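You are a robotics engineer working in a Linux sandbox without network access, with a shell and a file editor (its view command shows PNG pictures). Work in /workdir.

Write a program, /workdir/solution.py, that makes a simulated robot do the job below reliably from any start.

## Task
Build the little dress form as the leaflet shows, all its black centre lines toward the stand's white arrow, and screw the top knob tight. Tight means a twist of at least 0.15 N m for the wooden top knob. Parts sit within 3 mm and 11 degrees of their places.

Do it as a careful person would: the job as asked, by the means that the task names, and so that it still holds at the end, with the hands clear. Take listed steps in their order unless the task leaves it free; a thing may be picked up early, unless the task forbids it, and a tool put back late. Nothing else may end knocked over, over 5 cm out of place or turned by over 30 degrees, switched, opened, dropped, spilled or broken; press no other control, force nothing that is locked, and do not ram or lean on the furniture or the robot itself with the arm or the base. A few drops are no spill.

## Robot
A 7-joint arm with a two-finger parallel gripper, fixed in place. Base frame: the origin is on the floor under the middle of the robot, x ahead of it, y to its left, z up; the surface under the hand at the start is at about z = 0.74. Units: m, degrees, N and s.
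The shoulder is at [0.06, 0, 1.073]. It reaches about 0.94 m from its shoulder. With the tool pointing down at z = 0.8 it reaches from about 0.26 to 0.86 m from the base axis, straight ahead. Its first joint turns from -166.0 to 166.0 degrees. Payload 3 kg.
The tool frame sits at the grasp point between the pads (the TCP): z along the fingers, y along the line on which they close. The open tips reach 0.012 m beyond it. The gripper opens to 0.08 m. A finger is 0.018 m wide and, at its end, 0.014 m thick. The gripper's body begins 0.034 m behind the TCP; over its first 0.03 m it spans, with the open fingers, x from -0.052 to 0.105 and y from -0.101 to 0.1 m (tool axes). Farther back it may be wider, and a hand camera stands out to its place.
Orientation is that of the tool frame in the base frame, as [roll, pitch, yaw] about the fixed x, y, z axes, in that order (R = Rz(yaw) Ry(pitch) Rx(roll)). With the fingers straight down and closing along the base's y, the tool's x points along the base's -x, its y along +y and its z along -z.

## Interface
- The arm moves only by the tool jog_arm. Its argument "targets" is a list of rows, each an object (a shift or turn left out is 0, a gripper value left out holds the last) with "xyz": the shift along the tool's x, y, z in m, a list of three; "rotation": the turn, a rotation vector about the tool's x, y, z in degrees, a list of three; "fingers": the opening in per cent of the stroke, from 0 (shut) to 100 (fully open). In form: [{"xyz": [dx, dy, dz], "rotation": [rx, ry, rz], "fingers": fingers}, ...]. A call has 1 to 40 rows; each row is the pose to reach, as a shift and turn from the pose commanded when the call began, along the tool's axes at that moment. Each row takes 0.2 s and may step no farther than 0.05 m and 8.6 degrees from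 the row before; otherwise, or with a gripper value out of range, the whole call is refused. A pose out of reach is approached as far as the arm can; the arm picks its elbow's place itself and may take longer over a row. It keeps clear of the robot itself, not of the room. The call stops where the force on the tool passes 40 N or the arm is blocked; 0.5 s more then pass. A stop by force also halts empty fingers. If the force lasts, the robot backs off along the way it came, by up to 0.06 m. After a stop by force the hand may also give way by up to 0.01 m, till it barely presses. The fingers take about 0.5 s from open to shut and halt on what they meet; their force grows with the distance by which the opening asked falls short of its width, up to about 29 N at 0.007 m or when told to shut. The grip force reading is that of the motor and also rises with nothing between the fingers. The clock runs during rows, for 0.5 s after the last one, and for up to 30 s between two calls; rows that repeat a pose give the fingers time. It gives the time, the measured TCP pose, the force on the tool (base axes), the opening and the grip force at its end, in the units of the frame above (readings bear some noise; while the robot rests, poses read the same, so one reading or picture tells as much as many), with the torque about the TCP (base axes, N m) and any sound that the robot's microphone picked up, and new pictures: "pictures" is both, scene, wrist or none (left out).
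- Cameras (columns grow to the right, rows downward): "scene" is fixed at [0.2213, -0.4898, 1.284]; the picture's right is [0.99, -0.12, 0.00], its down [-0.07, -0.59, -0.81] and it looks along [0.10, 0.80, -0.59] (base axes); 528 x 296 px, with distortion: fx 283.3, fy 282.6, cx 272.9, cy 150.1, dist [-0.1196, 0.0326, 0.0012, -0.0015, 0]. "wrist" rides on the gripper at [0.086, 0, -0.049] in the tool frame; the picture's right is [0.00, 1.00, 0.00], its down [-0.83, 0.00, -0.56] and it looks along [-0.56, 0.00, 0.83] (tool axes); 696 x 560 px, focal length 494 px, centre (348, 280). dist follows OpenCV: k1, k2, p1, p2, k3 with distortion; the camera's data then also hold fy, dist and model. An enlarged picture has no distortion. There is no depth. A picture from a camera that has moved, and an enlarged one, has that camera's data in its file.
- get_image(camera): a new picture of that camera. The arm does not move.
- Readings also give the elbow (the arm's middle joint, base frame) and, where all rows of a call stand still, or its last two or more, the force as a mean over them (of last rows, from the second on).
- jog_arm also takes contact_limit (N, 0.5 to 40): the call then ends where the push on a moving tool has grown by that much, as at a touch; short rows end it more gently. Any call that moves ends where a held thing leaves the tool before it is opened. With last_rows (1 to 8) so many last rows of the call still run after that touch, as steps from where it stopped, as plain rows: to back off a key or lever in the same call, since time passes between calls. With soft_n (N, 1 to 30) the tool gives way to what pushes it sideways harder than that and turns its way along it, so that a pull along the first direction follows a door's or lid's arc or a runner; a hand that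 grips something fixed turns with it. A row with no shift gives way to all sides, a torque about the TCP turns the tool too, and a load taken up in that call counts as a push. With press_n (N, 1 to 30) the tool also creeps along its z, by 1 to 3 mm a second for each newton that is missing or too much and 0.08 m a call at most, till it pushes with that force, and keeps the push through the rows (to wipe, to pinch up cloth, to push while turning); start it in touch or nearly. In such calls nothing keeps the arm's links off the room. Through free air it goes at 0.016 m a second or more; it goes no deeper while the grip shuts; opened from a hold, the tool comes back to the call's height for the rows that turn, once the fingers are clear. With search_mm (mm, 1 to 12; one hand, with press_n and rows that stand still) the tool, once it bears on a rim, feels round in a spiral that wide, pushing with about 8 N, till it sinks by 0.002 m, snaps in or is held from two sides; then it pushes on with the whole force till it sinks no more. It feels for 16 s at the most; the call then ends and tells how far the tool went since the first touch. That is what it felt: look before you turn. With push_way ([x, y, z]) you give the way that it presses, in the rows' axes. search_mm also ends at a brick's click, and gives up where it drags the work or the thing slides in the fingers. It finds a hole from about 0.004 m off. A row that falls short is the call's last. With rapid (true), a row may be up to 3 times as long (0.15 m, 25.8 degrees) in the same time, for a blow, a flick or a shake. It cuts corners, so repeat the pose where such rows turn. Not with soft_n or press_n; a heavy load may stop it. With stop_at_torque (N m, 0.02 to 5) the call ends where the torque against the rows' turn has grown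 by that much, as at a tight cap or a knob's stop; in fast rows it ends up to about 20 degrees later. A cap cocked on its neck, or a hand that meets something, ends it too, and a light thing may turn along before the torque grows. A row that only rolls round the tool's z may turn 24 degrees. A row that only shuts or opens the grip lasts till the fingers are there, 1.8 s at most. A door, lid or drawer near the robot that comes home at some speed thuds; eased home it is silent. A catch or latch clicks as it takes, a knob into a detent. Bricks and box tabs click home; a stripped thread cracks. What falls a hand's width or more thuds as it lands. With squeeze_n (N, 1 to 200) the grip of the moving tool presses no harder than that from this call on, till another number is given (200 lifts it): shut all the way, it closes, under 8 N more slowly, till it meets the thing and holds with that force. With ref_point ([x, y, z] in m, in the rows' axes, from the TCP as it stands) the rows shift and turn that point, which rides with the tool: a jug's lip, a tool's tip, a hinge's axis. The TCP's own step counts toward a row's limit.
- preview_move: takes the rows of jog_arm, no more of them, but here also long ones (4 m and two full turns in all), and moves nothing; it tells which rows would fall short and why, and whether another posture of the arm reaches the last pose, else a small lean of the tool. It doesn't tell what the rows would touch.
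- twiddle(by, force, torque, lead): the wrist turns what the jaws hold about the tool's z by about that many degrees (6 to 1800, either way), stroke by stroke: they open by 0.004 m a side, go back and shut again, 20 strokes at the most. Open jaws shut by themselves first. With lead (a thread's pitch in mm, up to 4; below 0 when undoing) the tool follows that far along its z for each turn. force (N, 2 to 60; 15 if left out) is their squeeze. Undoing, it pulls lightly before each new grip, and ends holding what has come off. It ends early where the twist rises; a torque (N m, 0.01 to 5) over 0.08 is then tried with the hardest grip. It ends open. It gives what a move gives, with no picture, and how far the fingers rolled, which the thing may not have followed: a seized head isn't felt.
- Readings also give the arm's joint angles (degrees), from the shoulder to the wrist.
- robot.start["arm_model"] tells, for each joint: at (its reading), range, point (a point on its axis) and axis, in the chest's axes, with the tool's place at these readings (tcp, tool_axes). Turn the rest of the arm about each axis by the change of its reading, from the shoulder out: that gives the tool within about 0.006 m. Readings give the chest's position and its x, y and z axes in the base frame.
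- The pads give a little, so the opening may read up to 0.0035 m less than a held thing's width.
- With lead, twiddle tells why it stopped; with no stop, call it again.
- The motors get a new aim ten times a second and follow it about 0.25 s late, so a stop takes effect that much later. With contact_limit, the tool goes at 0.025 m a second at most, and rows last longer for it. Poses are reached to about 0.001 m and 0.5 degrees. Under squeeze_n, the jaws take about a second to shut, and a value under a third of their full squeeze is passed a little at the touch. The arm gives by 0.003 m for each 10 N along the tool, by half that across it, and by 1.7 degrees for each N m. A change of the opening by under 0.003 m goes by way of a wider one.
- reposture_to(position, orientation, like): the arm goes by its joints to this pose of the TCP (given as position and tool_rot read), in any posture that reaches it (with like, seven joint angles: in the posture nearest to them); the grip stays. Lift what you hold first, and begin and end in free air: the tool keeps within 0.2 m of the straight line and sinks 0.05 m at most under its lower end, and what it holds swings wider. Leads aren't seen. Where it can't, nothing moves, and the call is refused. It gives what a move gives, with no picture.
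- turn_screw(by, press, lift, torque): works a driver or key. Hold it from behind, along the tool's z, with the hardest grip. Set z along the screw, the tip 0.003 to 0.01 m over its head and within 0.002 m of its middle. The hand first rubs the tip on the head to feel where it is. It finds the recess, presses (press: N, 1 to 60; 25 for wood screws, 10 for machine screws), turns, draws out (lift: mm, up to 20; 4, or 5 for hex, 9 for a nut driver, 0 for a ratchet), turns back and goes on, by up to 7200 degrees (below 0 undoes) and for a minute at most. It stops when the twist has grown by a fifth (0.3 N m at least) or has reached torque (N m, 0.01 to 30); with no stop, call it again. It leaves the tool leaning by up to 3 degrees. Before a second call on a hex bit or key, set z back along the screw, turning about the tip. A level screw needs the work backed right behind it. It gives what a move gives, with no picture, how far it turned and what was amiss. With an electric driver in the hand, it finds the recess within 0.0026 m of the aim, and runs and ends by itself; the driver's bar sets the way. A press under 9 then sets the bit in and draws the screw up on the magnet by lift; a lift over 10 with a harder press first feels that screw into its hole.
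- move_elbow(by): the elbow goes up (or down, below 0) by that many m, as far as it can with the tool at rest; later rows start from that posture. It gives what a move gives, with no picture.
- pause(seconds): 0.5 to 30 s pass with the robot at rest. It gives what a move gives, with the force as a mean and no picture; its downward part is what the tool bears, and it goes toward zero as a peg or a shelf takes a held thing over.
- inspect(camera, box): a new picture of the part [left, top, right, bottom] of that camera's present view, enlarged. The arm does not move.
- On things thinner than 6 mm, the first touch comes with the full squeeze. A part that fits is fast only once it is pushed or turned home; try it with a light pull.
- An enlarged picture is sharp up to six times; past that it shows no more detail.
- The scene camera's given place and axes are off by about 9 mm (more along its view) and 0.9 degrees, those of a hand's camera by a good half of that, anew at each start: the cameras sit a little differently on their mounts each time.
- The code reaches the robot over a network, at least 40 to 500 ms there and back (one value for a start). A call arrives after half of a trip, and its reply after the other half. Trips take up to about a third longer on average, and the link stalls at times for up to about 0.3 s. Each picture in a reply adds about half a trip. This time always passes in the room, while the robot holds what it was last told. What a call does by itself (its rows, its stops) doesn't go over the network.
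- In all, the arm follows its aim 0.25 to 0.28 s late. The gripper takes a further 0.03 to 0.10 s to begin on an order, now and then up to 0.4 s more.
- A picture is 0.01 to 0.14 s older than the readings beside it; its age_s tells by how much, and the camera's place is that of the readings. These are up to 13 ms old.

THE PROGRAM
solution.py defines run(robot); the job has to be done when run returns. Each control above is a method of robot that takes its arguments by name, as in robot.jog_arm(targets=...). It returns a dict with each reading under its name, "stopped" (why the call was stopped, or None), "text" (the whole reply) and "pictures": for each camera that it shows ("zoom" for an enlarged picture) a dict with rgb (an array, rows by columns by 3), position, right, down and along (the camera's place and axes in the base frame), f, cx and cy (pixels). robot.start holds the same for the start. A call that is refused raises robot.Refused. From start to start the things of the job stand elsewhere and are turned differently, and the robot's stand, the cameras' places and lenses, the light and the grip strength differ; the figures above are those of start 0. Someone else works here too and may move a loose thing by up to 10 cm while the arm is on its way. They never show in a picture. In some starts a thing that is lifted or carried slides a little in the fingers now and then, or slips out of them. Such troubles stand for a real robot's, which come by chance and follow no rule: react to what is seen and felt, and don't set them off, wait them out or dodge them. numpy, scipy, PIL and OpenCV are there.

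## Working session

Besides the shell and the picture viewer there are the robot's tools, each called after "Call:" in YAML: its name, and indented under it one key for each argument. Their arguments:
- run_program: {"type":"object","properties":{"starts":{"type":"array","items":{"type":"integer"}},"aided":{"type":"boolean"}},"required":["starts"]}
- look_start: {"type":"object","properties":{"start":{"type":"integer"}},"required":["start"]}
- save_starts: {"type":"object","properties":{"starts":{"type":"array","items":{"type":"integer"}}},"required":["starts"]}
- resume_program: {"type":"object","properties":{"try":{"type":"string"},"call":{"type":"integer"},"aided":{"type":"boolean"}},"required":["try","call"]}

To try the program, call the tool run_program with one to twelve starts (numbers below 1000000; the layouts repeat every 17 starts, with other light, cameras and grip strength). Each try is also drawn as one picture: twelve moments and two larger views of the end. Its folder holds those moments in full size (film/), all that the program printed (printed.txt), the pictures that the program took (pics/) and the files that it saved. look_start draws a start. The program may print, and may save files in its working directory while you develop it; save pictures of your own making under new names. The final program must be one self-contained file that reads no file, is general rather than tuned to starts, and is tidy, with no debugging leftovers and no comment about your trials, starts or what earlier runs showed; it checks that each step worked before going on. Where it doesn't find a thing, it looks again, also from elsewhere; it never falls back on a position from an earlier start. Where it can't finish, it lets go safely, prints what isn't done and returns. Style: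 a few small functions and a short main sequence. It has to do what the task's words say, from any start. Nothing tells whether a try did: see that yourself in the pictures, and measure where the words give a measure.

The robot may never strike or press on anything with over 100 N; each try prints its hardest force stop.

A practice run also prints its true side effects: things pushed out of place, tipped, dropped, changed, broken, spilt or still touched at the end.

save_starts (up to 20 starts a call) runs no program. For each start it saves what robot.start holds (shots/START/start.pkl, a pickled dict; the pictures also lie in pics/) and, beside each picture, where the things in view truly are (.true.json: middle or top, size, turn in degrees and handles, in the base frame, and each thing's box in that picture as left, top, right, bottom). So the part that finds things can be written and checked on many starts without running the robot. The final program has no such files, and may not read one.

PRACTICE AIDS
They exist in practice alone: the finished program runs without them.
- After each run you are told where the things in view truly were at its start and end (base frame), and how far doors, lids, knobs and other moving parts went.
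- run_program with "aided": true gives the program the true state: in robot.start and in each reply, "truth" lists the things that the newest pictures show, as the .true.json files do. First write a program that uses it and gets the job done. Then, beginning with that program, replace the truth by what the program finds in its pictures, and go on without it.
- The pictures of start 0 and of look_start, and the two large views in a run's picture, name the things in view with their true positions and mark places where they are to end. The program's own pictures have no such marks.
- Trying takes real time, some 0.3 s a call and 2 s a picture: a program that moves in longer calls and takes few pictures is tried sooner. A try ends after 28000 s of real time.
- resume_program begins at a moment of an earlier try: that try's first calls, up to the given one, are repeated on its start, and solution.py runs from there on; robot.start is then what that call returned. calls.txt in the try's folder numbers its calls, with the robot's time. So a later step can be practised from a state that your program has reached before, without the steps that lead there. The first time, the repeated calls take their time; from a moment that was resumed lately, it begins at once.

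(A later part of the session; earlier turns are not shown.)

```bash
cd /workdir; cat src/c_vision.py
```

```text
# ---------------------------------------------------------------- fitting shapes to pictures

def tones(rgb):
    """Brightness, redness and blueness as logarithms, so that a change of light only shifts them."""
    red, green, blue = np.moveaxis(np.log(np.asarray(rgb, np.float32) + 12), -1, 0)
    return np.stack([(red + green + blue) / 5, 2 * (red - green), 1.2 * (blue - green)], -1)


def sample(image, spots):
    return cv2.remap(image, spots.astype(np.float32), None, cv2.INTER_LINEAR)


@dataclass
class View:
    """A picture in tones, the pixels that no finger hides (`seen`), and the camera that took it."""
    image: np.ndarray
    seen: np.ndarray
    camera: np.ndarray
    focal: float
    centre: np.ndarray

    def pixels(self, points):
        local = (points - self.camera[:3, 3]) @ self.camera[:3, :3]
        return self.centre + self.focal * local[..., :2] / np.maximum(local[..., 2:], 0.005)

    def places(self, spots, heights):
        """The points at these heights that these pixels show."""
        rays = np.column_stack([(spots - self.centre) / self.focal, np.ones(len(spots))]) @ self.camera[:3, :3].T
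        return self.camera[:3, 3] + rays * ((heights - self.camera[2, 3]) / rays[:, 2])[:, None]

    def shows(self, points):
        return sample(self.seen, self.pixels(np.atleast_2d(points))[None])[0] > 0

    def window(self, points, grain, margin):
        """The part of the picture around the points, with pixels no finer than `grain` there."""
        native = np.median(np.linalg.norm(points - self.camera[:3, 3], axis=1)) / self.focal
        scale = min(1.0, native / grain)
        spots = self.pixels(points)
        low = np.maximum(spots.min(0) - margin / scale, 0).astype(int)
        high = np.minimum(spots.max(0) + margin / scale, self.seen.shape[::-1]).astype(int)
        if min(high - low) * scale < 8:
            return None
        image, seen = (cv2.resize(layer[low[1]:high[1], low[0]:high[0]], None, fx=scale, fy=scale,
                                  interpolation=cv2.INTER_AREA) for layer in (self.image, self.seen))
        return View(image, seen, self.camera, self.focal * scale, (self.centre - low + 0.5) * scale - 0.5)


def projected_plates(thing, view, fine):
    """Each plate's turn in the drawing, its rim in sixteenths of fine pixels, its paint and its height."""
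    def rims(points):
        spots = (((view.pixels(apply(thing.pose, points)) + 0.5) * fine - 0.5) * 16).round().astype(np.int32)
        return [spots[a:b] for a, b in itertools.pairwise(shape.starts)]

    shape = thing.shape
    heights = thing.place[2] + thing.pose[2, 2] * shape.heights
    if tilt(thing.pose) < 40:
        return zip(heights, rims(shape.points), shape.paints, heights)
    eye = apply(inverse(thing.pose), view.camera[:3, 3])
    slabs = [cv2.convexHull(np.vstack(pair)) for pair in zip(rims(shape.points), rims(shape.points - PLATE * MM * UP))]
    return zip(thing.cloud[:, 2].max() - 0.001 * abs(shape.heights - eye[2]), slabs, shape.paints, heights)


def draw(things, view, fine=2):
    """How the view would show the things on the cloth: paints, and the height of each pixel of the first thing."""
    size, plates = np.array(view.seen.shape[::-1]), []
    for thing in things:
        bounds = view.pixels(apply(thing.pose, thing.shape.corners))
        if all(bounds.max(0) > 0) and all(bounds.min(0) < size):
            plates += [(turn, rim, colour, z if thing is things[0] else np.nan)
                       for turn, rim, colour, z in projected_plates(thing, view, fine) if z < view.camera[2, 3] - 0.02]
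    plates.sort(key=lambda plate: plate[0])
    canvas = np.zeros(fine * size[::-1], np.uint16)
    for number, plate in enumerate(plates, 1):
        cv2.fillConvexPoly(canvas, plate[1], number, shift=4)
    paints = np.array([np.zeros(6)] + [plate[2] for plate in plates], np.float32)
    heights = np.array([np.nan] + [plate[3] for plate in plates])
    topmost = cv2.dilate(canvas, np.ones((fine + 2, fine + 2)))[fine // 2::fine, fine // 2::fine]
    return cv2.resize(paints.take(canvas, 0), None, fx=1 / fine, fy=1 / fine, interpolation=cv2.INTER_LINEAR), heights[topmost]


def outline(drawn, usable):
    """Pixels on the sharp edges of a drawing, and the direction across each."""
    dx, dy = (cv2.Sobel(drawn, -1, *order, scale=1 / 8) for order in ((1, 0), (0, 1)))
    xx, xy, yy = (np.einsum('rck,rck->rc', a, b) for a, b in ((dx, dx), (dx, dy), (dy, dy)))
    strength = np.hypot(xx - yy, 2 * xy)
    rows, columns = np.nonzero((strength > 0.14 ** 2) & usable)
    angle = np.arctan2(2 * xy[rows, columns], (xx - yy)[rows, columns]) / 2
    spots, normals = np.column_stack([columns, rows]), np.column_stack([np.cos(angle), np.sin(angle)])
    if not len(spots):
        return spots, normals
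    crest = strength[rows, columns] >= sample(strength, spots[:, None] + [[-1], [1]] * normals[:, None]).max(1)
    return spots[crest], normals[crest]


@dataclass
class Edges:
    """Points on a thing's edges, and the lines of a view on which they were found."""
    view: View
    points: np.ndarray
    normals: np.ndarray
    found: np.ndarray
    weights: np.ndarray
    agreement: np.ndarray


def match_edges(thing, around, view, grain, reach):
    """Seeks each drawn edge of the thing in the picture, up to `reach` pixels to either side."""
    view = view.window(thing.cloud, grain, reach + 6)
    if view is None:
        return None
    drawn, heights = draw([thing, *around], view)
    drawn = cv2.GaussianBlur(drawn, (0, 0), 0.7)
    spots, normals = outline(drawn, np.isfinite(heights) & (cv2.erode(view.seen, np.ones((5, 5)), borderValue=0) > 0))
    if len(spots) < 12:
        return None

    def slopes(image, half):
        return np.diff(sample(image, spots[:, None] + np.arange(-half, half + 1)[:, None] * normals[:, None]), axis=1)

    wanted = np.stack([slopes(drawn[..., :3], 2), slopes(drawn[..., 3:], 2)])
    wanted /= np.linalg.norm(wanted, axis=(2, 3), keepdims=True) + 0.01
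    shown = slopes(cv2.GaussianBlur(view.image, (0, 0), 0.6), reach + 2)
    shown = np.lib.stride_tricks.sliding_window_view(shown, 4, axis=1)
    overlap = np.einsum('lnkc,nsck->lns', wanted, shown).max(0)
    likeness = overlap / np.sqrt((shown ** 2).sum((2, 3)) + 0.06 ** 2)
    shifts, each = np.arange(-reach, reach + 1), np.arange(len(spots))
    best = np.argmax(likeness + 0.3 * np.tanh(3 * overlap) - 0.2 * (shifts / reach) ** 2, 1).clip(1, 2 * reach - 1)
    left, peak, right = (overlap[each, best + k] for k in (-1, 0, 1))
    shift = shifts[best] + np.clip((right - left) / np.maximum(4 * peak - 2 * left - 2 * right, 1e-6), -1, 1)
    points = apply(inverse(thing.pose), view.places(spots, heights[spots[:, 1], spots[:, 0]]))
    weights = np.clip(2 * likeness[each, best] - 0.8, 0, 1) * min(1, 100 / len(spots))
    return Edges(view, points, normals, spots + shift[:, None] * normals, weights, likeness[:, reach].clip(0))


def edge_equations(edges, pose, pivot, camera):
    """The misses in pixels, and their slopes by a step (mm, degrees) of the pivot and of the camera."""
    seen = apply(inverse(camera) @ pose, edges.points)
    flat = seen[:, :2] / seen[:, 2:]
    misses = np.sum((edges.view.centre + edges.view.focal * flat - edges.found) * edges.normals, 1)
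    slope = np.column_stack([edges.normals, -np.sum(edges.normals * flat, 1)]) * edges.view.focal / seen[:, 2:]
    own, lever = slope @ camera[:3, :3].T @ pivot[:3, :3], apply(inverse(pivot) @ pose, edges.points)
    degree = np.radians(1)
    return misses, np.hstack([own * MM, np.cross(lever, own) * degree, -slope * MM, -np.cross(seen, slope) * degree])


def nudge(step):
    return frame(step[:3] * MM, step[3:])


FIXED, ON_TABLE, TUMBLED = (0,) * 6, (20, 20, 0, 0, 0, 20), (20, 20, 10, 6, 6, 20)
CAMERA_PLAY = (6, 6, 12, 1, 1, 1)
WIDE = ((2.5 * MM, 10), (2 * MM, 7))
ROUGH = ((2 * MM, 5), (1.2 * MM, 3), (0.8 * MM, 2))
FINE = ((2 * MM, 5), (1.2 * MM, 4), (0.6 * MM, 4), (0.3 * MM, 3), (0.3 * MM, 2))


def adjust(things, views, stages, play=ON_TABLE, around=(), pivot=None, camera_play=FIXED):
    """Moves the things, and the camera on its mount, till the drawn edges lie on the pictured ones.

    A play is the freedom along and about the axes of the pivot, in mm and degrees. Returns the camera's step.
    """
    starts, pivots = [t.pose for t in things], [t.pivot if pivot is None else pivot for t in things]
    scale, steps = np.array([*play * len(things), *camera_play], float), np.zeros(6 * len(things) + 6)
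    shift = np.eye(4)
    for grain, reach in stages:
        matches = [(i, view.camera, edges) for i, thing in enumerate(things) for view in views
                   if (edges := match_edges(thing, [t for t in (*things, *around) if t is not thing],
                                            replace(view, camera=view.camera @ shift), grain, reach))]
        for tolerance in (reach / 2, reach / 3, reach / 4, reach / 4):
            normal, pull = np.eye(len(steps)), -steps
            for i, camera, edges in matches:
                own = np.r_[6 * i:6 * i + 6, len(steps) - 6:len(steps)]
                misses, slopes = edge_equations(edges, things[i].pose, pivots[i], camera @ shift)
                slopes, weights = slopes * scale[own], edges.weights / (1 + (misses / tolerance) ** 2)
                normal[np.ix_(own, own)] += slopes.T * weights @ slopes
                pull[own] -= slopes.T * weights @ misses
            steps = steps + np.linalg.solve(normal, pull)
            *moves, shift = (nudge(step) for step in (steps * scale).reshape(-1, 6))
            for thing, start, centre, move in zip(things, starts, pivots, moves):
                thing.pose = centre @ move @ inverse(centre) @ start
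    for i, thing in enumerate(things):
        agreement = np.concatenate([np.zeros(5)] + [edges.agreement for j, _, edges in matches if j == i])
        thing.agreement, thing.evidence = agreement.mean(), np.sum(agreement - 0.45)
    return shift
```

```bash
cd /workdir; cat src/d_table.py src/e_reach.py
```

```text
# ---------------------------------------------------------------- the table and what stands on it

CELL, LEAFLET_SLOPE = 4 * MM, 0.5
CELLS = np.stack(np.meshgrid(np.arange(-0.6, 1.15, CELL), np.arange(-0.7, 1.15, CELL), [TABLE_Z + 15 * MM]), -1)[:, :, 0]


def disc(cells):
    return cv2.getStructuringElement(cv2.MORPH_ELLIPSE, (cells, cells))


class Table:
    """A chart of the table: its edges, and where the pictures show bare cloth or something unknown."""

    def __init__(self, views, known=()):
        hues = [cv2.GaussianBlur(view.image[..., 1:], (0, 0), 1.2) for view in views]
        every = np.vstack([hue[::4, ::4].reshape(-1, 2) for hue in hues])
        self.cloth = np.median(every[every[:, 0] < np.percentile(every[:, 0], 12) + 0.07], 0)
        self.bare, looked = np.zeros((2, *CELLS.shape[:2]), bool)
        for view, hue in zip(views, hues):
            spots, seen = view.pixels(CELLS), view.seen.copy()
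            green = (hue[..., 0] < self.cloth[0] + 0.19) & (abs(hue[..., 1] - self.cloth[1]) < 0.12) & (seen > 0)
            self.bare |= cv2.morphologyEx(sample(green.astype(np.uint8), spots), cv2.MORPH_OPEN, disc(4)) > 0
            for thing in known:
                cover = cv2.convexHull(view.pixels(thing.cloud).astype(np.int32))
                cv2.fillConvexPoly(seen, cover, 0)
            looked |= cv2.erode(sample(seen, spots), disc(7)) > 0
        self.find_edges()
        local = apply(inverse(self.pose), CELLS)[..., :2]
        self.inside = np.all((local > 2 * CELL) & (local < self.size - 2 * CELL), -1)
        self.covered = cv2.morphologyEx((self.inside & looked & ~self.bare).astype(np.uint8), cv2.MORPH_OPEN, disc(3))

    def find_edges(self):
        """The table's pose (at its near right corner, x into its depth) and size, as far as seen."""
        pieces, _ = ndimage.label(self.bare)
        cloth = CELLS[pieces == np.argmax(np.bincount(pieces[self.bare]))]
        rim = cv2.approxPolyDP(cv2.convexHull(cloth[:, :2].astype(np.float32)), 2 * CELL, True)[:, 0]
        sides = np.roll(rim, -1, 0) - rim
        inward = np.column_stack([-sides[:, 1], sides[:, 0]])
        facing = np.sum(inward * (rim - ARM_ROOT[:2]), 1) > 0
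        turn = upright((0, 0), TABLE_Z, bearing(inward[np.argmax(np.linalg.norm(sides, axis=1) * facing)]))
        local = apply(inverse(turn), cloth)[:, :2]
        self.pose, self.size = turn @ frame([*local.min(0), 0]), np.ptp(local, axis=0)

    def holds(self, points):
        """Whether the points lie over the table, well away from its edges."""
        local = apply(inverse(self.pose), points)[:, :2]
        return np.all((local > 0.02) & (local < self.size - 0.02))

    def painted(self, views, colour):
        """The cells where most views show that paint."""
        votes = np.zeros(CELLS.shape[:2])
        for view in views:
            spots = view.pixels(CELLS)
            hue = sample(cv2.GaussianBlur(view.image[..., 1:], (0, 0), 1.2), spots) - self.cloth
            votes += sample(view.seen, spots) * ((np.linalg.norm(hue - colour[1:3], axis=-1) < 0.3) - 0.6)
        return (self.inside & (votes > 0)).astype(np.uint8)

    def walls(self):
        """Points on walls, which may stand at all edges but the near one."""
        (depth, length), heights = self.size, np.arange(0, 0.7, 0.025)
        foot = [(x, y) for x in np.arange(-0.3, depth, 0.015) for y in (0, length)]
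        foot += [(depth, y) for y in np.arange(0, length, 0.015)]
        return apply(self.pose, [(x, y, z) for x, y in foot for z in heights])

    def clutter(self):
        """Points on unknown things: small ones are low, a large one is a leaflet that leans back."""
        pieces, count = ndimage.label(self.covered)
        clouds = [np.zeros((0, 3))]
        for k in range(1, count + 1):
            local = apply(inverse(self.pose), CELLS[pieces == k]) * [1, 1, 0] + 0.025 * UP
            if len(local) * CELL ** 2 > 0.012:
                strips = ((local[:, 1] - local[:, 1].min()) / (2 * CELL)).astype(int)
                feet = ndimage.grey_opening(ndimage.minimum(local[:, 0], strips, np.arange(strips.max() + 1)), 7)
                local = [(foot + z * LEAFLET_SLOPE, local[:, 1].min() + (2 * strip + 1) * CELL, z)
                         for strip, foot in enumerate(feet) for z in np.arange(0, 0.28, 2 * CELL)]
            clouds.append(apply(self.pose, local))
        return np.vstack(clouds)


def blobs_in(cells):
    """The middle and the half width of each blob in a chart."""
    width = cv2.GaussianBlur(cv2.distanceTransform(cells, cv2.DIST_L2, 5) * CELL, (0, 0), 1)
    peaks, count = ndimage.label((width >= cv2.dilate(width, disc(11))) & (width > CELL))
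    found = []
    for k in np.argsort(-np.array(ndimage.maximum(width, peaks, range(1, count + 1)))) + 1:
        middle = np.array([*CELLS[peaks == k].mean(0)[:2], TABLE_Z])
        if all(np.linalg.norm(middle - other) > 0.02 for other, _ in found):
            found.append((middle, width[peaks == k].max()))
    return found


def guess_pose(model, yaws, spot, views):
    """How much a thing, standing on the origin, resembles the steepest view near a spot; the thing there; and the view."""
    cloud = model.cloud
    top, radius = spot + min(cloud[:, 2].max(), 0.025) * UP, cloud[:, :2].max()
    rim = np.array([toward(angle) for angle in range(0, 360, 45)])
    view = max(views, key=lambda v: v.shows(top + radius * rim).mean() - np.linalg.norm((v.camera[:3, 3] - spot)[:2]))
    window = view.window(top + (0.03 + 1.5 * radius) * rim, min(radius / 20, 3 * MM), 2)
    guesses = [(-1, model, view)]
    for yaw in yaws if window else []:
        pose = upright(spot, spot[2], yaw)
        spots = window.pixels(apply(pose, cloud[cloud[:, 2] < 0.06]))
        low, high = np.maximum(spots.min(0) - 3, 0).astype(int), np.maximum(spots.max(0) + 4, 0).astype(int)
        drawn = draw([Thing(model.shape, pose @ model.pose)], window, 1)[0][low[1]:high[1], low[0]:high[0]]
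        if min(drawn.shape[:2]) >= 8:
            pattern = cv2.GaussianBlur(drawn[..., :3] + drawn[..., 3:], (0, 0), 0.7)
            _, likeness, _, corner = cv2.minMaxLoc(cv2.matchTemplate(window.image, pattern, cv2.TM_CCOEFF_NORMED))
            place = window.places(window.pixels(top[None]) + corner - low, top[2])[0]
            guesses.append((likeness, Thing(model.shape, upright(place, spot[2], yaw) @ model.pose), view))
    return max(guesses, key=lambda guess: guess[0])


def hue_miss(thing, view, cloth):
    """How far the hues inside the thing's outline are from its own."""
    window = view.window(thing.cloud, 1.5 * MM, 2)
    if window is None:
        return 1.0
    drawn, heights = draw([thing], window, 1)
    inside = cv2.erode(np.isfinite(heights) * window.seen, disc(5)) > 0
    misses = np.linalg.norm(drawn[inside].reshape(-1, 2, 3)[..., 1:] - (window.image[inside][:, None, 1:] - cloth), axis=2)
    return np.median(np.append(misses.min(1), 1))


def candidates(model, blobs, views, cloth, is_round=False):
    """A thing, standing on the origin, fitted in one view at each of the blobs that resemble it most."""
    half_width = min(np.ptp(model.cloud[model.cloud[:, 2] < 0.02, :2], axis=0)) / 2
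    guesses = [guess_pose(model, range(0, 360, 360 if is_round else 12), spot, views)
               for spot, width in blobs if 0.3 < width / half_width < 1.7]
    guesses.sort(key=lambda guess: hue_miss(*guess[1:], cloth) - guess[0])
    for _, thing, view in guesses[:4]:
        adjust([thing], [view], ROUGH[:2])
        if thing.agreement > 0.25 and hue_miss(thing, view, cloth) < 0.35:
            yield thing


def best_facing(thing, facings, *fit):
    """The thing adjusted to the views, in the best of the turns in which it looks alike."""
    turns = [thing.spun(facing) for facing in facings]
    for turn in turns:
        adjust([turn], *fit)
    return max(turns, key=lambda turn: turn.evidence)


# ---------------------------------------------------------------- where the arm can go

UPPER_ARM, FOREARM, LONGEST_SPAN = 0.3266, 0.3928, 0.713
TRAVEL_Z, ROOM, FAR = 1.075, 5 * MM, 0.031
HAND_BOXES = MM * np.array([
    [[-22, -102, -100], [22, 102, -34]], [[-54, -33, -100], [0, 33, -44]], [[-38, -102, -128], [32, 102, -82]],
    [[70, -18, -90], [111, 18, -48]], [[0, -15, -110], [100, 15, -74]], [[0, -30, -160], [90, 30, -107]]])
HAND_CORNERS = np.array([corner for box in HAND_BOXES for corner in itertools.product(*box.T)])


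def finger_boxes(gap):
    boxes = MM * np.array([[[-9, 0, -12], [9, 16, 12]], [[-11, 0, -34], [11, 27, -12]]]) + [0, gap / 2, 0]
    return np.vstack([boxes, np.sort(boxes * [1, -1, 1], axis=1)])


def hand_pose(position, heading, lean=0):
    """Fingers down and the camera looking along `heading`; a lean swings the fingertips that way too."""
    return frame(position, [0, 0, heading]) @ frame(turn=[0, 180 - lean, 0])


def heading_of(pose):
    return bearing(pose[:3, 1]) - 90


def lean_of(pose):
    return -np.degrees(np.arcsin(pose[2, 0]))


def polar(pose):
    """Distance and bearing from the arm's first joint."""
    offset = pose[:2, 3] - ARM_ROOT[:2]
    return np.linalg.norm(offset), bearing(offset)


def around_robot(radius, angle, z):
    return np.array([*(ARM_ROOT + radius * toward(angle))[:2], z])


class Posture:
    """The arm, elbow up, with the tool at a pose. The wrist sits beside the tool's axis, where it is square to the forearm."""
    SWIVELS = np.radians(np.arange(-99, 100, 3))[:, None]

    def __init__(self, pose):
        along, outward = pose[:3, 2], toward(polar(pose)[1])
        knuckle, inward = pose[:3, 3] - 0.207 * along, unit(outward @ along * along - outward)
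        across = np.cross(along, inward)
        backs = np.cos(self.SWIVELS) * inward + np.sin(self.SWIVELS) * across
        sides = np.cos(self.SWIVELS) * across - np.sin(self.SWIVELS) * inward
        wrists = knuckle + 0.088 * backs
        spans = np.linalg.norm(wrists - ARM_ROOT, axis=1, keepdims=True)
        outs, aheads = (wrists - ARM_ROOT) / spans, np.minimum((UPPER_ARM ** 2 - FOREARM ** 2 + spans ** 2) / (2 * spans), UPPER_ARM)
        elbows = ARM_ROOT + aheads * outs + np.sqrt((UPPER_ARM ** 2 - aheads ** 2).clip(0)) * unit(UP - outs[:, 2:] * outs)
        lines = unit(wrists - elbows)
        forearms = unit(lines - 0.215 * unit(UP - lines[:, 2:] * lines))
        best = np.argmin(abs(np.sum(sides * forearms, 1)) + 0.02 * abs(self.SWIVELS[:, 0]))
        back, side, wrist, elbow, forearm, (self.span,) = (each[best] for each in (backs, sides, wrists, elbows, forearms, spans))
        self.last_joint = wrap(-bearing(back @ pose[:3, :3]), -225)
        self.possible = 0.25 < self.span < LONGEST_SPAN and forearm @ back < 0.4 and -200 < self.last_joint < 110
        sway = 0.025 * abs(forearm[2])
        self.capsules = [(knuckle + 0.09 * along, knuckle - 0.04 * along, 0.047), (knuckle, wrist, 0.057 + sway),
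                         (wrist, elbow, 0.06 + sway), (wrist + 0.075 * side, wrist + 0.07 * side - 0.18 * forearm, 0.056 + sway)]


def within_reach(pose):
    """The pose, drawn toward the robot as far as the arm's length calls for."""
    while Posture(pose).span > LONGEST_SPAN - 4 * MM and polar(pose)[0] > 0.4:
        pose = frame(-5 * MM * toward(polar(pose)[1])) @ pose
    return pose


def box_distance(boxes, points):
    """The least distance between the boxes and the points, as far as it is under FAR."""
    low, high = boxes[:, 0].min(0) - FAR, boxes[:, 1].max(0) + FAR
    for axis in range(3):
        points = points[(points[:, axis] > low[axis]) & (points[:, axis] < high[axis])]
    outside = np.maximum(boxes[:, :1] - points, points - boxes[:, 1:]).clip(0)
    return np.sqrt(np.einsum('bpk,bpk->bp', outside, outside).min(initial=1))


def clearances(pose, gap, cloud):
    """How far each part of hand and arm stays from the points and the table; the fingers need less, so theirs counts more."""
    posture = Posture(pose)
    yield apply(pose, HAND_CORNERS)[:, 2].min() - TABLE_Z if posture.possible else -1.0
    local = apply(inverse(pose), cloud)
    yield box_distance(HAND_BOXES, local)
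    yield 2.5 * box_distance(finger_boxes(gap), local)
    high = cloud[cloud[:, 2] > pose[2, 3]]
    for start, end, radius in posture.capsules:
        along, offsets = end - start, high - start
        offsets -= (offsets @ along / (along @ along)).clip(0, 1)[:, None] * along
        yield np.sqrt(np.einsum('pk,pk->p', offsets, offsets).min(initial=1)) - radius


def clearance(pose, gap, cloud):
    return min(clearances(pose, gap, cloud))


def between(start, goal, spin=0.0):
    """Poses one row apart, in a straight line to the goal; `spin` is the turn about the vertical."""
    turn, shift = turn_of(inverse(start) @ frame(turn=[0, 0, -spin]) @ goal), goal[:3, 3] - start[:3, 3]
    count = int(max(np.linalg.norm(shift) / 0.033, (np.linalg.norm(turn) + abs(spin)) / 7.5)) + 1
    return [frame(start[:3, 3] + share * shift, [0, 0, share * spin]) @ frame(turn=turn_of(start)) @ frame(turn=share * turn)
            for share in np.arange(1, count + 1) / count]


def through(waypoints):
    return [pose for start, goal in zip(waypoints, waypoints[1:]) for pose in between(start, goal)]


def swing(start, goal, last_joint):
    """Poses in an arc around the robot, turning the way that the last joint allows."""
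    (near, first), (far, last) = polar(start), polar(goal)
    rough = wrap(last - first) + last_joint - Posture(goal).last_joint
    poses = between(start, goal, rough + wrap(heading_of(goal) - heading_of(start) - rough))
    for share, pose in zip(np.arange(1, len(poses)) / len(poses), poses):
        pose[:2, 3] = around_robot(near + share * (far - near), first + share * wrap(last - first), 0)[:2]
    return [*map(within_reach, poses[:-1]), goal]


def at_height(pose, z):
    return raised(pose, z - pose[2, 3])


def way_up(pose, height=TRAVEL_Z):
    """Poses from this one to the travel height: straight up as far as the arm reaches, then inward too."""
    height = max(height, pose[2, 3])
    straight = [p for z in np.linspace(pose[2, 3], height, 12) if Posture(p := at_height(pose, z)).span < LONGEST_SPAN - 2 * MM]
    return [*straight[-1:], within_reach(at_height(pose, height))]
```

```bash
cd /workdir; cat src/f_hand.py src/g_bench.py
```

```text
# ---------------------------------------------------------------- moving the hand and taking pictures

def camera_pose(picture):
    axes = np.column_stack([picture['right'], picture['down'], picture['along']])
    return frame(picture['position'], Rotation.from_matrix(axes).as_rotvec(degrees=True))


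class Hand:
    """The robot's tool, and its camera at the pose `mount` on it."""

    def __init__(self, robot):
        self.robot, self.reading = robot, robot.start
        self.mount, self.calibrated, self.holding, self.walls = None, False, False, np.zeros((0, 3))

    @property
    def pose(self):
        turn = Rotation.from_euler('xyz', self.reading['tool_rot'], degrees=True)
        return frame(self.reading['position'], turn.as_rotvec(degrees=True))

    @property
    def gap(self):
        return self.reading['finger_gap']

    @property
    def down(self):
        """Straight down, in the tool's axes."""
        return (-self.pose[2, :3]).tolist()

    def note(self, reading):
        self.reading = reading
        if self.holding and self.gap < 4 * MM:
            self.holding = False
            raise Setback('it slipped out of the fingers')
        return reading['stopped']

    def call(self, control, **arguments):
        try:
            return self.note(getattr(self.robot, control)(**arguments))
        except self.robot.Refused as refusal:
            raise Setback(f'a move was refused: {refusal}') from None

    def follow(self, poses, **options):
        """Goes through the poses; tells why it stopped, if it did."""
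        for first in range(0, len(poses), 20):
            steps = [inverse(self.pose) @ pose for pose in poses[first:first + 20]]
            rows = [{'xyz': step[:3, 3].tolist(), 'rotation': turn_of(step).tolist()} for step in steps]
            if stopped := self.call('jog_arm', targets=rows, **options):
                return stopped
        return None

    def glide(self, poses):
        """Goes through poses in free air."""
        stopped = self.follow(poses)
        if np.linalg.norm(self.pose[:3, 3] - poses[-1][:3, 3]) > 8 * MM:
            raise Setback(f'the hand did not get through: {stopped}')

    def move(self, *waypoints):
        self.glide(through([self.pose, *waypoints]))

    def settle(self, goal):
        """Moves, and corrects what the move left over sideways."""
        self.move(goal)
        for _ in range(5):
            if distance(self.pose, goal) > 0.5 * MM:
                self.move(frame(goal[:3, 3] - self.pose[:3, 3]) @ self.pose)

    def lower(self, z, force=3):
        """Goes straight down to that height or till it feels that force; returns how much of the way is left."""
        self.follow(between(self.pose, at_height(self.pose, z)), contact_limit=force)
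        return self.pose[2, 3] - z

    def set_down(self, z):
        """Lowers a load till it stands, which it should at that height; the last millimetres slowly."""
        if self.lower(z + 3 * MM, 4) < 2 * MM:
            self.follow([raised(self.pose, -0.5 * MM * row) for row in range(1, 12)], contact_limit=4)

    def feel_in(self):
        """Presses down gently and feels round till what it holds sinks in."""
        self.follow([self.pose] * 3, press_n=4, search_mm=4, push_way=self.down)

    def rise(self, height=TRAVEL_Z):
        if self.pose[2, 3] < height - 5 * MM:
            self.move(*way_up(self.pose, height))

    def travel(self, goal):
        """Goes over everything to a pose; near a wall it does its turning over the middle of the table."""
        self.rise()
        joint = self.reading['joint angles'][6]
        poses = swing(self.pose, goal, joint)
        if min(clearance(pose, self.gap, self.walls) for pose in poses) < min(0.02, clearance(goal, self.gap, self.walls)):
            middle = around_robot(0.45, 50, max(self.pose[2, 3], goal[2, 3]))
            before, after = (hand_pose(middle, 50 - np.clip(angle, -190, 100)) for angle in (joint, Posture(goal).last_joint))
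            poses = swing(self.pose, before, joint) + swing(before, after, joint) + swing(after, goal, Posture(after).last_joint)
        for stretch in np.array_split(poses, len(poses) // 16 + 1):
            self.glide(stretch)
            self.straighten()

    def straighten(self):
        """Brings the elbow back over the line from shoulder to hand, if it has wandered aside."""
        _, shoulder, twist, elbow, _, wrist, _ = self.reading['joint angles']
        if abs(twist) > 18:
            like = [float(polar(self.pose)[1]), shoulder, 0, elbow, 0, wrist, float(Posture(self.pose).last_joint)]
            with suppress(self.robot.Refused):
                self.note(self.robot.reposture_to(position=self.reading['position'], orientation=self.reading['tool_rot'], like=like))

    def open(self, gap=0.08):
        self.holding = False
        self.call('jog_arm', targets=[{'fingers': float(min(100, gap / 0.0008))}] * 2)

    def grip(self, width):
        self.call('jog_arm', targets=[{'fingers': 0}])
        if not 0.85 * width - 2 * MM < self.gap < width + 3 * MM:
            found = self.gap
            self.open(max(width, found) + 0.016)
            raise Setback(f'the fingers closed to {found / MM:.0f} mm, not {width / MM:.0f}')
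        self.holding = True

    def look(self):
        """A view from the hand camera, once the arm has come to rest."""
        self.call('jog_arm', targets=[{}] * 3, pictures='wrist')
        picture = self.reading['pictures']['wrist']
        if self.mount is None:
            self.mount = inverse(self.pose) @ camera_pose(picture)
        view = View(tones(picture['rgb']), np.ones(picture['rgb'].shape[:2], np.uint8), self.pose @ self.mount,
                    picture['f'], np.array([picture['cx'], picture['cy']]) - 0.5)
        slack = np.array([[-1], [1]]) * (1.5 * MM if self.calibrated else 6 * MM)
        for box in finger_boxes(self.gap) + slack:
            corners = apply(self.pose, list(itertools.product(*box.T)))
            cv2.fillConvexPoly(view.seen, cv2.convexHull(view.pixels(corners).astype(np.int32)), 0)
        return view


# ---------------------------------------------------------------- the parts, and what is known of the bench

@dataclass
class Part:
    """The height of a part's seat on the stand, and how it is held (mm and degrees, in its own axes)."""
    seat: float
    width: float
    fingertips: float
    headings: tuple
    middle: float = 0.0


ANY, SQUARE, ACROSS = tuple(range(0, 360, 15)), (0, 90, 180, 270), (90, 270)
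ALONG_HOOK = (180, 165, 195, 0, 15, -15, 152, 208, 28, -28)
PARTS = {
    'brass ring': Part(50, 45, -3, ANY), 'hip': Part(56, 56, 18, ACROSS), 'waist': Part(92, 50, 14, ACROSS),
    'rib': Part(124, 55, 10, ACROSS), 'chest': Part(152, 58, 14, ACROSS), 'shoulder': Part(184, 53, 4, ACROSS),
    'neck': Part(214, 31, 5, SQUARE), 'steel ring': Part(234, 30, -3, SQUARE), 'knob': Part(240, 27, 9, ANY),
    **dict.fromkeys(ARMS, Part(209, 24, -28, ALONG_HOOK, middle=26))}
STEPS = tuple(PARTS)
PARTS.update({'stand': Part(0, 10, 208, SQUARE), 'arm rest': Part(0, 24, 142, (0, 180)), 'ring rest': Part(0, 0, 0, ANY, 6)})
RINGS, RESTS = ('brass ring', 'steel ring'), ('arm rest', 'ring rest')
ROUND = (*RINGS, 'knob')
HANGING = frame(turn=[0, 2.2, 0])
AS_DELIVERED = {
    'brass ring': ('ring rest', frame([-32 * MM, 0, 8 * MM])),
    'steel ring': ('ring rest', frame([37.5 * MM, 0, 8 * MM])),
    'first arm': ('arm rest', frame([17 * MM, 0, 160 * MM]) @ HANGING),
    'second arm': ('arm rest', frame([-17 * MM, 0, 160 * MM], [0, 0, 180]) @ HANGING)}
FACINGS = {**dict.fromkeys(PARTS, (0, 180)), **dict.fromkeys(ROUND + ARMS, (0,)),
           'neck': SQUARE, 'stand': range(0, 360, 20), 'arm rest': (0, 90)}
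SURE, LIKELY, FAINT = 0.5, 0.36, 0.3


def sag(name):
    return HANGING if name in ARMS else np.eye(4)


def play_of(name, sideways=20, upward=0):
    """How a thing may differ from where it is expected: mm along, and degrees about, its own axes."""
    return (0.2, 0.2, upward, 0.2, 0.2, 3) if name in ARMS else (sideways, sideways, upward, 0, 0, 20 * (name not in ROUND))


def overviews(angles):
    """Hand poses that look out over the table from near the robot."""
    return [hand_pose(around_robot(0.45, angle, 1.2), angle, -15) for angle in angles]


def back_views(angles):
    """Hand poses that look down on the far side of the table."""
    return [hand_pose(around_robot(0.66, angle, 1.2), angle + 180, -22) for angle in angles]


def close_views(stand, headings=None):
    """Hand poses that look down on the stand, from three sides unless headings are given."""
    headings = headings or polar(stand.pose)[1] + np.array([-95, 20, 140])
    return [within_reach(hand_pose(stand.place + 0.34 * UP + 0.025 * toward(heading), heading, -5)) for heading in headings]


class Bench:
    """Where the things are, which of them carries which, and what else is in the way."""

    def __init__(self, hand):
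        self.hand, self.table, self.fixtures = hand, None, None
        self.things = {name: Thing(shape, np.eye(4)) for name, shape in SHAPES.items()}
        self.carriers, self.found, self.homes, self.tight = {}, set(), {}, False
        for name, (carrier, pose) in AS_DELIVERED.items():
            self.carriers[name], self.things[name].pose = carrier, pose

    def copy(self):
        twin = copy.copy(self)
        twin.things = {name: replace(thing) for name, thing in self.things.items()}
        twin.carriers, twin.found = dict(self.carriers), set(self.found)
        return twin

    def group(self, name):
        """The names of a thing and of what it carries."""
        return [name] + [rider for rider, carrier in self.carriers.items() if carrier == name]

    def whole(self, name):
        """A thing and what it carries, as one."""
        base, *riders = (self.things[member] for member in self.group(name))
        loads = [(rider.shape, inverse(base.pose) @ rider.pose) for rider in riders]
        return Thing(base.shape.carrying(loads) if loads else base.shape, base.pose)

    def put(self, name, pose):
        step = pose @ inverse(self.things[name].pose)
        for member in self.group(name):
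            self.things[member].pose = step @ self.things[member].pose

    def loosen(self, name):
        """Notes that a thing has left its place."""
        self.carriers.pop(name, None)
        self.found.discard(name)

    def part(self, name):
        return PARTS[name]

    def is_found(self, name):
        return self.carriers.get(name, name) in self.found

    def is_fitted(self, name):
        return self.carriers.get(name) == 'stand'

    def others(self, *names):
        """The things that have been found, but for these."""
        return [thing for name, thing in self.things.items() if name not in names and self.is_found(name)]

    def standing(self):
        return [name for name in self.things if name not in self.carriers]

    def seats(self, name):
        """The poses in which a part may sit on the form."""
        if name in ARMS:
            return [self.things['shoulder'].pose @ frame(turn=[0, 0, 90 + 180 * ARMS.index(name)]) @ frame([43 * MM, 0, 25 * MM])]
        seat = raised(self.things['stand'].pose, PARTS[name].seat * MM)
        return [seat @ frame(turn=[0, 0, turn]) for turn in {'brass ring': SQUARE, 'steel ring': ANY[::2], 'knob': ANY[::2]}.get(name, [0])]

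    def look_from(self, poses):
        views = []
        for pose in poses:
            if clearance(pose, self.hand.gap, self.hand.walls) > 0.02:
                self.hand.travel(pose)
                views.append(self.hand.look())
        return views

    def confirm(self, name, views, play=None, pivot=None, enough=LIKELY, facings=(0,)):
        """Whether the views show the thing about where it was; if so, its pose is corrected."""
        thing = best_facing(self.whole(name), facings, views, FINE, play or play_of(name), self.others(*self.group(name)), pivot)
        if thing.agreement > enough:
            self.put(name, thing.pose)
        return thing.agreement > enough

    def confirm_on(self, name, carrier, place, views):
        """Whether the views show the part at that place on a carrier; if so, it is noted as carried."""
        part = self.things[name]
        part.pose, self.carriers[name] = place, carrier
        if self.confirm(carrier, views):
            place = part.pose
            if self.confirm(name, views, play_of(name, 0.15, 5) if carrier == 'stand' else None, None, FAINT, FACINGS[name]):
                miss = inverse(place) @ part.pose
                if abs(miss[2, 3]) < (8 if name == 'knob' else 4) * MM and np.linalg.norm(turn_of(miss)) < 11:
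                    part.pose = at_height(part.pose, place[2, 3])
                    self.found.add(carrier)
                    return True
        self.loosen(name)
        return False

    def calibrate(self, things, views, stages):
        """Finds how the camera sits on its mount, from things that the views show from several sides."""
        shift = adjust(things, views, stages, camera_play=CAMERA_PLAY)
        self.hand.mount = self.hand.mount @ shift
        for view in views:
            view.camera = view.camera @ shift

    def seek_on_table(self, names, views):
        """Seeks things among whatever covers the cloth."""
        table = Table(views, self.others())
        blobs = blobs_in(table.covered)
        options = [(name, best_facing(thing, FACINGS[name], views, ROUGH)) for name in names if name not in ARMS
                   for thing in candidates(Thing(self.whole(name).shape, np.eye(4)), blobs, views, table.cloth, name in ROUND)]
        for name, thing in sorted(options, key=lambda option: -option[1].agreement):
            taken = any(distance(thing.pose, other.pose) < 0.02 for other in self.others())
            if name not in self.found and thing.agreement > SURE and not taken:
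                self.put(name, thing.pose)
                self.found.add(name)

    def recognise(self, views):
        """Seeks what is missing, on the table, on the rests and on the form; tells whether all is found."""
        self.seek_on_table([name for name in self.standing() if name not in self.found], views)
        for name in STEPS:
            rest, place = AS_DELIVERED.get(name, (None, None))
            if name in RINGS and self.carriers.get(name) == rest and rest in self.found and not self.confirm(name, views):
                del self.carriers[name]
                self.seek_on_table([name], views)
            places = [(rest, self.things[rest].pose @ place)] if rest in self.found else []
            if self.table and all(map(self.is_fitted, STEPS[:STEPS.index(name)])):
                places.append(('stand', self.seats(name)[0] @ sag(name)))
            for carrier, place in places:
                if name not in self.carriers and name not in self.found:
                    self.confirm_on(name, carrier, place, views)
        return all(map(self.is_found, self.things))

    def first_calibration(self, views):
        """Adds close views of the stand, and calibrates the camera on it."""
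        table = Table(views)
        stands = list(candidates(Thing(SHAPES['stand'], np.eye(4)), blobs_in(table.covered), views, table.cloth))
        if not stands:
            raise Setback('the stand is not to be seen')
        stand = max(stands, key=lambda thing: thing.agreement)
        views += self.look_from(close_views(stand))
        self.calibrate([stand], views, WIDE + FINE)
        self.hand.calibrated = True

    def survey(self):
        """Looks over the whole table, and from further places while something is missing."""
        views = self.look_from(overviews((10, 50, 90)))
        if not self.hand.calibrated:
            self.hand.walls = Table(views).walls()
        views += self.look_from(back_views((85, 50, 15)))
        if not self.hand.calibrated:
            self.first_calibration(views)
        elif self.table:
            views += self.look_from(close_views(self.things['stand']))
        self.found -= {name for name in self.found if not self.confirm(name, views, enough=SURE)}
        further = [overviews((108, 70, 30, -15)), back_views((0, 32, 68, 105))]
        while not self.recognise(views) and further:
            views += self.look_from(further.pop(0))
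        wholes = {name: self.whole(name) for name in self.found}
        self.calibrate(list(wholes.values()), views, FINE)
        for name, whole in wholes.items():
            self.put(name, whole.pose)
        self.table = Table(views, self.others())
        self.hand.walls = self.table.walls()
        self.fixtures = np.vstack([self.hand.walls, self.table.clutter()])
```

```bash
cd /workdir; cat src/h_plan.py
```

```text
# ---------------------------------------------------------------- choosing grips and ways

LEANS = (0, -8, 8, -15, 15, -22, 22, -28, 28, -35, 35, -42, 42)
SLANTS = (-22, -28, -35, -15, -42, -8, 0)
COMPROMISES = ((12 * MM, LEANS[:3], SLANTS[:3]), (8 * MM, LEANS[:7], SLANTS[:5]), (ROOM, LEANS[:9], SLANTS))
SIDESTEPS = ((12, 0), (2, 0), (2, 55), (2, -55))
LIFT, HIGH_TRAVEL_Z, STUD_Z = 0.045, 1.19, TABLE_Z + 249 * MM
SHORT_SLIDE, LONGEST_SLIDE = 0.03, 0.094
LOW_LIFTS, TURNS = (0.012, 0.028, 0.055), {'stand': [0], 'arm rest': [0, 20, -20]}


def opening(part):
    return (part.width + 16) * MM


def holds(part, leans):
    """Poses of the tool in a thing's axes, with the fingers' lowest corner at the height that the part calls for."""
    return [hand_pose(MM * np.array([part.middle, 0, part.fingertips + toward(abs(lean)) @ [12, 9, 0]]), heading, lean)
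            for lean in leans for heading in part.headings]


def threading_grips(bench, name, leans, slants):
    """Grips for a part, each with how far over its seat the hand must let it go.

    The palm stops on the stud. A slanted hand, set off a little, takes the post between its body
    and its camera instead, and so can follow the low parts much farther down.
    """
    part = replace(PARTS[name], fingertips=max(PARTS[name].fingertips, 1.5 + (TABLE_Z - bench.things[name].place[2]) / MM))
    over_seat = STUD_Z - TABLE_Z - part.seat * MM
    grips = [(grip, over_seat - grip[2, 3] - 0.027) for grip in holds(part, [0] if name == 'knob' else leans)]
    if grips[0][1] > SHORT_SLIDE:
        grips[:0] = [(frame(MM * toward(-slant) @ [19, -34, 0] * toward(heading_of(grip)) + 0.009 * toward(heading_of(grip))) @ grip,
                      over_seat - grip[2, 3] - (85.5 - 0.26 * slant) * MM) for slant in slants for grip in holds(part, [slant])]
    return [(grip, max(slide, 3.5 * MM * (name in RINGS))) for grip, slide in grips if slide < LONGEST_SLIDE]


def shifting_holds(bench, name, lifted):
    """Grips for lifting a thing, the arm rest's also leaning sideways; or closed fingers on top, for dragging it."""
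    part = bench.part(name)
    if not lifted:
        top = 2 if name == 'ring rest' else bench.things[name].shape.high[2] / MM
        return [] if name in ('stand', 'arm rest', 'knob') else holds(replace(part, fingertips=top, headings=ANY), LEANS[:5])
    rolls = (0, 6, -6) if name == 'arm rest' else [] if name in ('ring rest', *RINGS) else [0]
    return [grip @ frame(turn=[roll, 0, 0]) for roll in rolls for grip in holds(part, LEANS)]


class Space:
    """The free space for the hand with a thing, among all other things but those named."""

    def __init__(self, bench, name, ignored=(), gap=None):
        self.name, self.load, self.gap = name, bench.whole(name).shape.cloud[::5], opening(bench.part(name)) if gap is None else gap
        self.cloud = np.vstack([bench.fixtures] + [thing.cloud for thing in bench.others(*bench.group(name), *ignored)])
        self.cloud = self.cloud[np.argsort(self.cloud[:, 2])]
        self.tree = cKDTree(self.cloud, balanced_tree=False)

    def room_around(self, points):
        return self.tree.query(points, distance_upper_bound=FAR)[0].min()

    def is_clear(self, poses, need, grip=None):
        """Whether the hand has that much room at these poses; with a grip, the thing too."""
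        for pose in poses:
            cloud = self.cloud[np.searchsorted(self.cloud[:, 2], pose[2, 3] - 0.03 - 0.0012 * (180 - tilt(pose))):]
            if any(room < need for room in clearances(pose, self.gap, cloud)):
                return False
            if grip is not None and self.room_around(apply(pose @ inverse(grip), self.load)) < need - 2 * MM:
                return False
        return True

    def way(self, pose, grip, need):
        """Waypoints from the hold on the thing at that pose up to the travel height; None if there is no room."""
        at, lifted = pose @ grip, raised(pose @ grip, LIFT)
        if self.is_clear([at, lifted, raised(at, LIFT / 3), raised(lifted, -LIFT / 3)], need):
            for step in SIDESTEPS if self.name in ARMS else [(0, 0)]:
                beside = frame(MM * pose[:3, :2] @ step) @ lifted
                onward = [beside, *way_up(beside, HIGH_TRAVEL_Z if self.name in ARMS else TRAVEL_Z)]
                if self.is_clear([beside, *through(onward)], need, grip if self.name in STEPS else None):
                    return [at, lifted, *onward]
        return None


@dataclass
class Fitting:
    """A grip, the room that it has, the number of the seat, how far over it the grip ends, and the ways up from both ends."""
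    grip: np.ndarray
    need: float
    seat: int
    slide: float
    way_in: list
    way_out: list = None


def over_stud(seat, grip):
    """The pose of a part just over the stud, tipped so far that it does not hide the stand from the camera."""
    tip = frame(turn=[0, min(0, lean_of(grip) + 22), 0])
    return at_height(seat, STUD_Z + 0.02) @ grip @ tip @ inverse(grip)


def seatings(bench, name, compromises=COMPROMISES):
    """The grips with which a part can be brought to a seat, best first."""
    space, seats = Space(bench, name, [] if name in ARMS else bench.group('stand')), list(enumerate(bench.seats(name)))
    for need, leans, slants in compromises:
        grips = [(grip, 0) for grip in holds(PARTS[name], leans)] if name in ARMS else threading_grips(bench, name, leans, slants)
        for grip, slide in grips:
            for number, seat in sorted(seats, key=lambda option: abs(Posture(option[1] @ grip).last_joint + 120)):
                entry = seat if name in ARMS else raised(over_stud(seat, grip), -LIFT)
                if space.is_clear([raised(seat, slide) @ grip], need) and (way := space.way(entry, grip, need)):
                    yield Fitting(grip, need, number, slide, way)
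                    break


def fittings(bench, name, options, least=ROOM):
    """Those of the seatings with which the part can also be picked up."""
    space = Space(bench, name, ['ring rest'] if name in RINGS else [])
    for option in options:
        if way := space.way(bench.things[name].pose, option.grip, max(least, option.need)):
            yield replace(option, way_out=way)


def other_places(bench, space, turns):
    """Free places on the table for a thing, the nearest first."""
    name, pose = space.name, bench.things[space.name].pose
    for radius in (0, 0.02, 0.04, 0.06, 0.08, 0.1, 0.13, 0.16, 0.2, 0.24, 0.28, 0.33, 0.39, 0.46):
        for turn, angle in itertools.product(turns, ANY[::1 if radius > 0.07 else 2 if radius else len(ANY)]):
            place = frame(radius * toward(polar(pose)[1] + 180 + angle)) @ pose @ frame(turn=[0, 0, turn])
            points = apply(place, space.load)
            if (radius or turn) and bench.table.holds(points) and space.room_around(points) > (0.02 if name == 'stand' else 0.012):
                yield place


@dataclass
class Shift:
    """A thing, the hold on it, the way up from there, how high it is lifted (0: dragged) and its new place."""
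    name: str
    hold: np.ndarray
    way: list
    lift: float
    place: np.ndarray


def plan_shift(bench, name, suits, screen=lambda later: True):
    """The shift to the nearest place that passes the quick screening and suits; None if there is none."""
    start, later = bench.things[name].pose, bench.copy()
    for lifts, turns in ((LOW_LIFTS, TURNS.get(name, (0, 45, -45, 90, -90, 135, -135))), ([0], [0])):
        space = Space(bench, name, gap=None if lifts[0] else 0)
        options = ((hold, space.way(start, hold, need)) for need in (0.012, ROOM) for hold in shifting_holds(bench, name, lifts[0]))
        options = list(itertools.islice(((hold, way) for hold, way in options if way), 6))
        for place in other_places(bench, space, turns) if options else []:
            later.put(name, place)
            shifts = (Shift(name, hold, way, lift, place) for hold, way in options if space.way(place, hold, ROOM) for lift in lifts
                      if space.is_clear(through([raised(place @ hold, lift), raised(start @ hold, lift)]), ROOM, hold))
            if screen(later) and (shift := next(shifts, None)) and suits(later):
                return shift
    return None


def plan_room(bench, name):
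    """The shift of a part, or of its rest, after which it can be taken with room to spare; None if there is none."""
    options = list(seatings(bench, name, COMPROMISES[-1:]))
    if not options:
        return None
    return plan_shift(bench, bench.carriers.get(name, name), lambda later: any(fittings(later, name, options, 8 * MM)))


def has_elbow_room(bench, farthest):
    """Whether the stand is well within reach, and the hand can turn round above it."""
    stand = bench.things['stand']
    return 0.33 < polar(stand.pose)[0] < farthest and np.linalg.norm((bench.hand.walls - stand.place)[:, :2], axis=1).min() > 0.125


def leaves_room(bench, least, excused):
    """Whether the growing form leaves the hand room to fit all parts, but for a number that are excused."""
    later, stages = bench.copy(), []
    for name in itertools.filterfalse(bench.is_fitted, STEPS):
        if bench.is_found(name):
            stages.append((distance(bench.things[name].pose, bench.things['stand'].pose), name, later.copy()))
        later.things[name].pose, later.carriers[name] = later.seats(name)[0], 'stand'
    stuck = (name for _, name, stage in sorted(stages)
             if not any(fittings(stage, name, seatings(stage, name, COMPROMISES[-1:]), least)) and not plan_room(stage, name))
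    return len(list(itertools.islice(stuck, excused + 1))) <= excused
```

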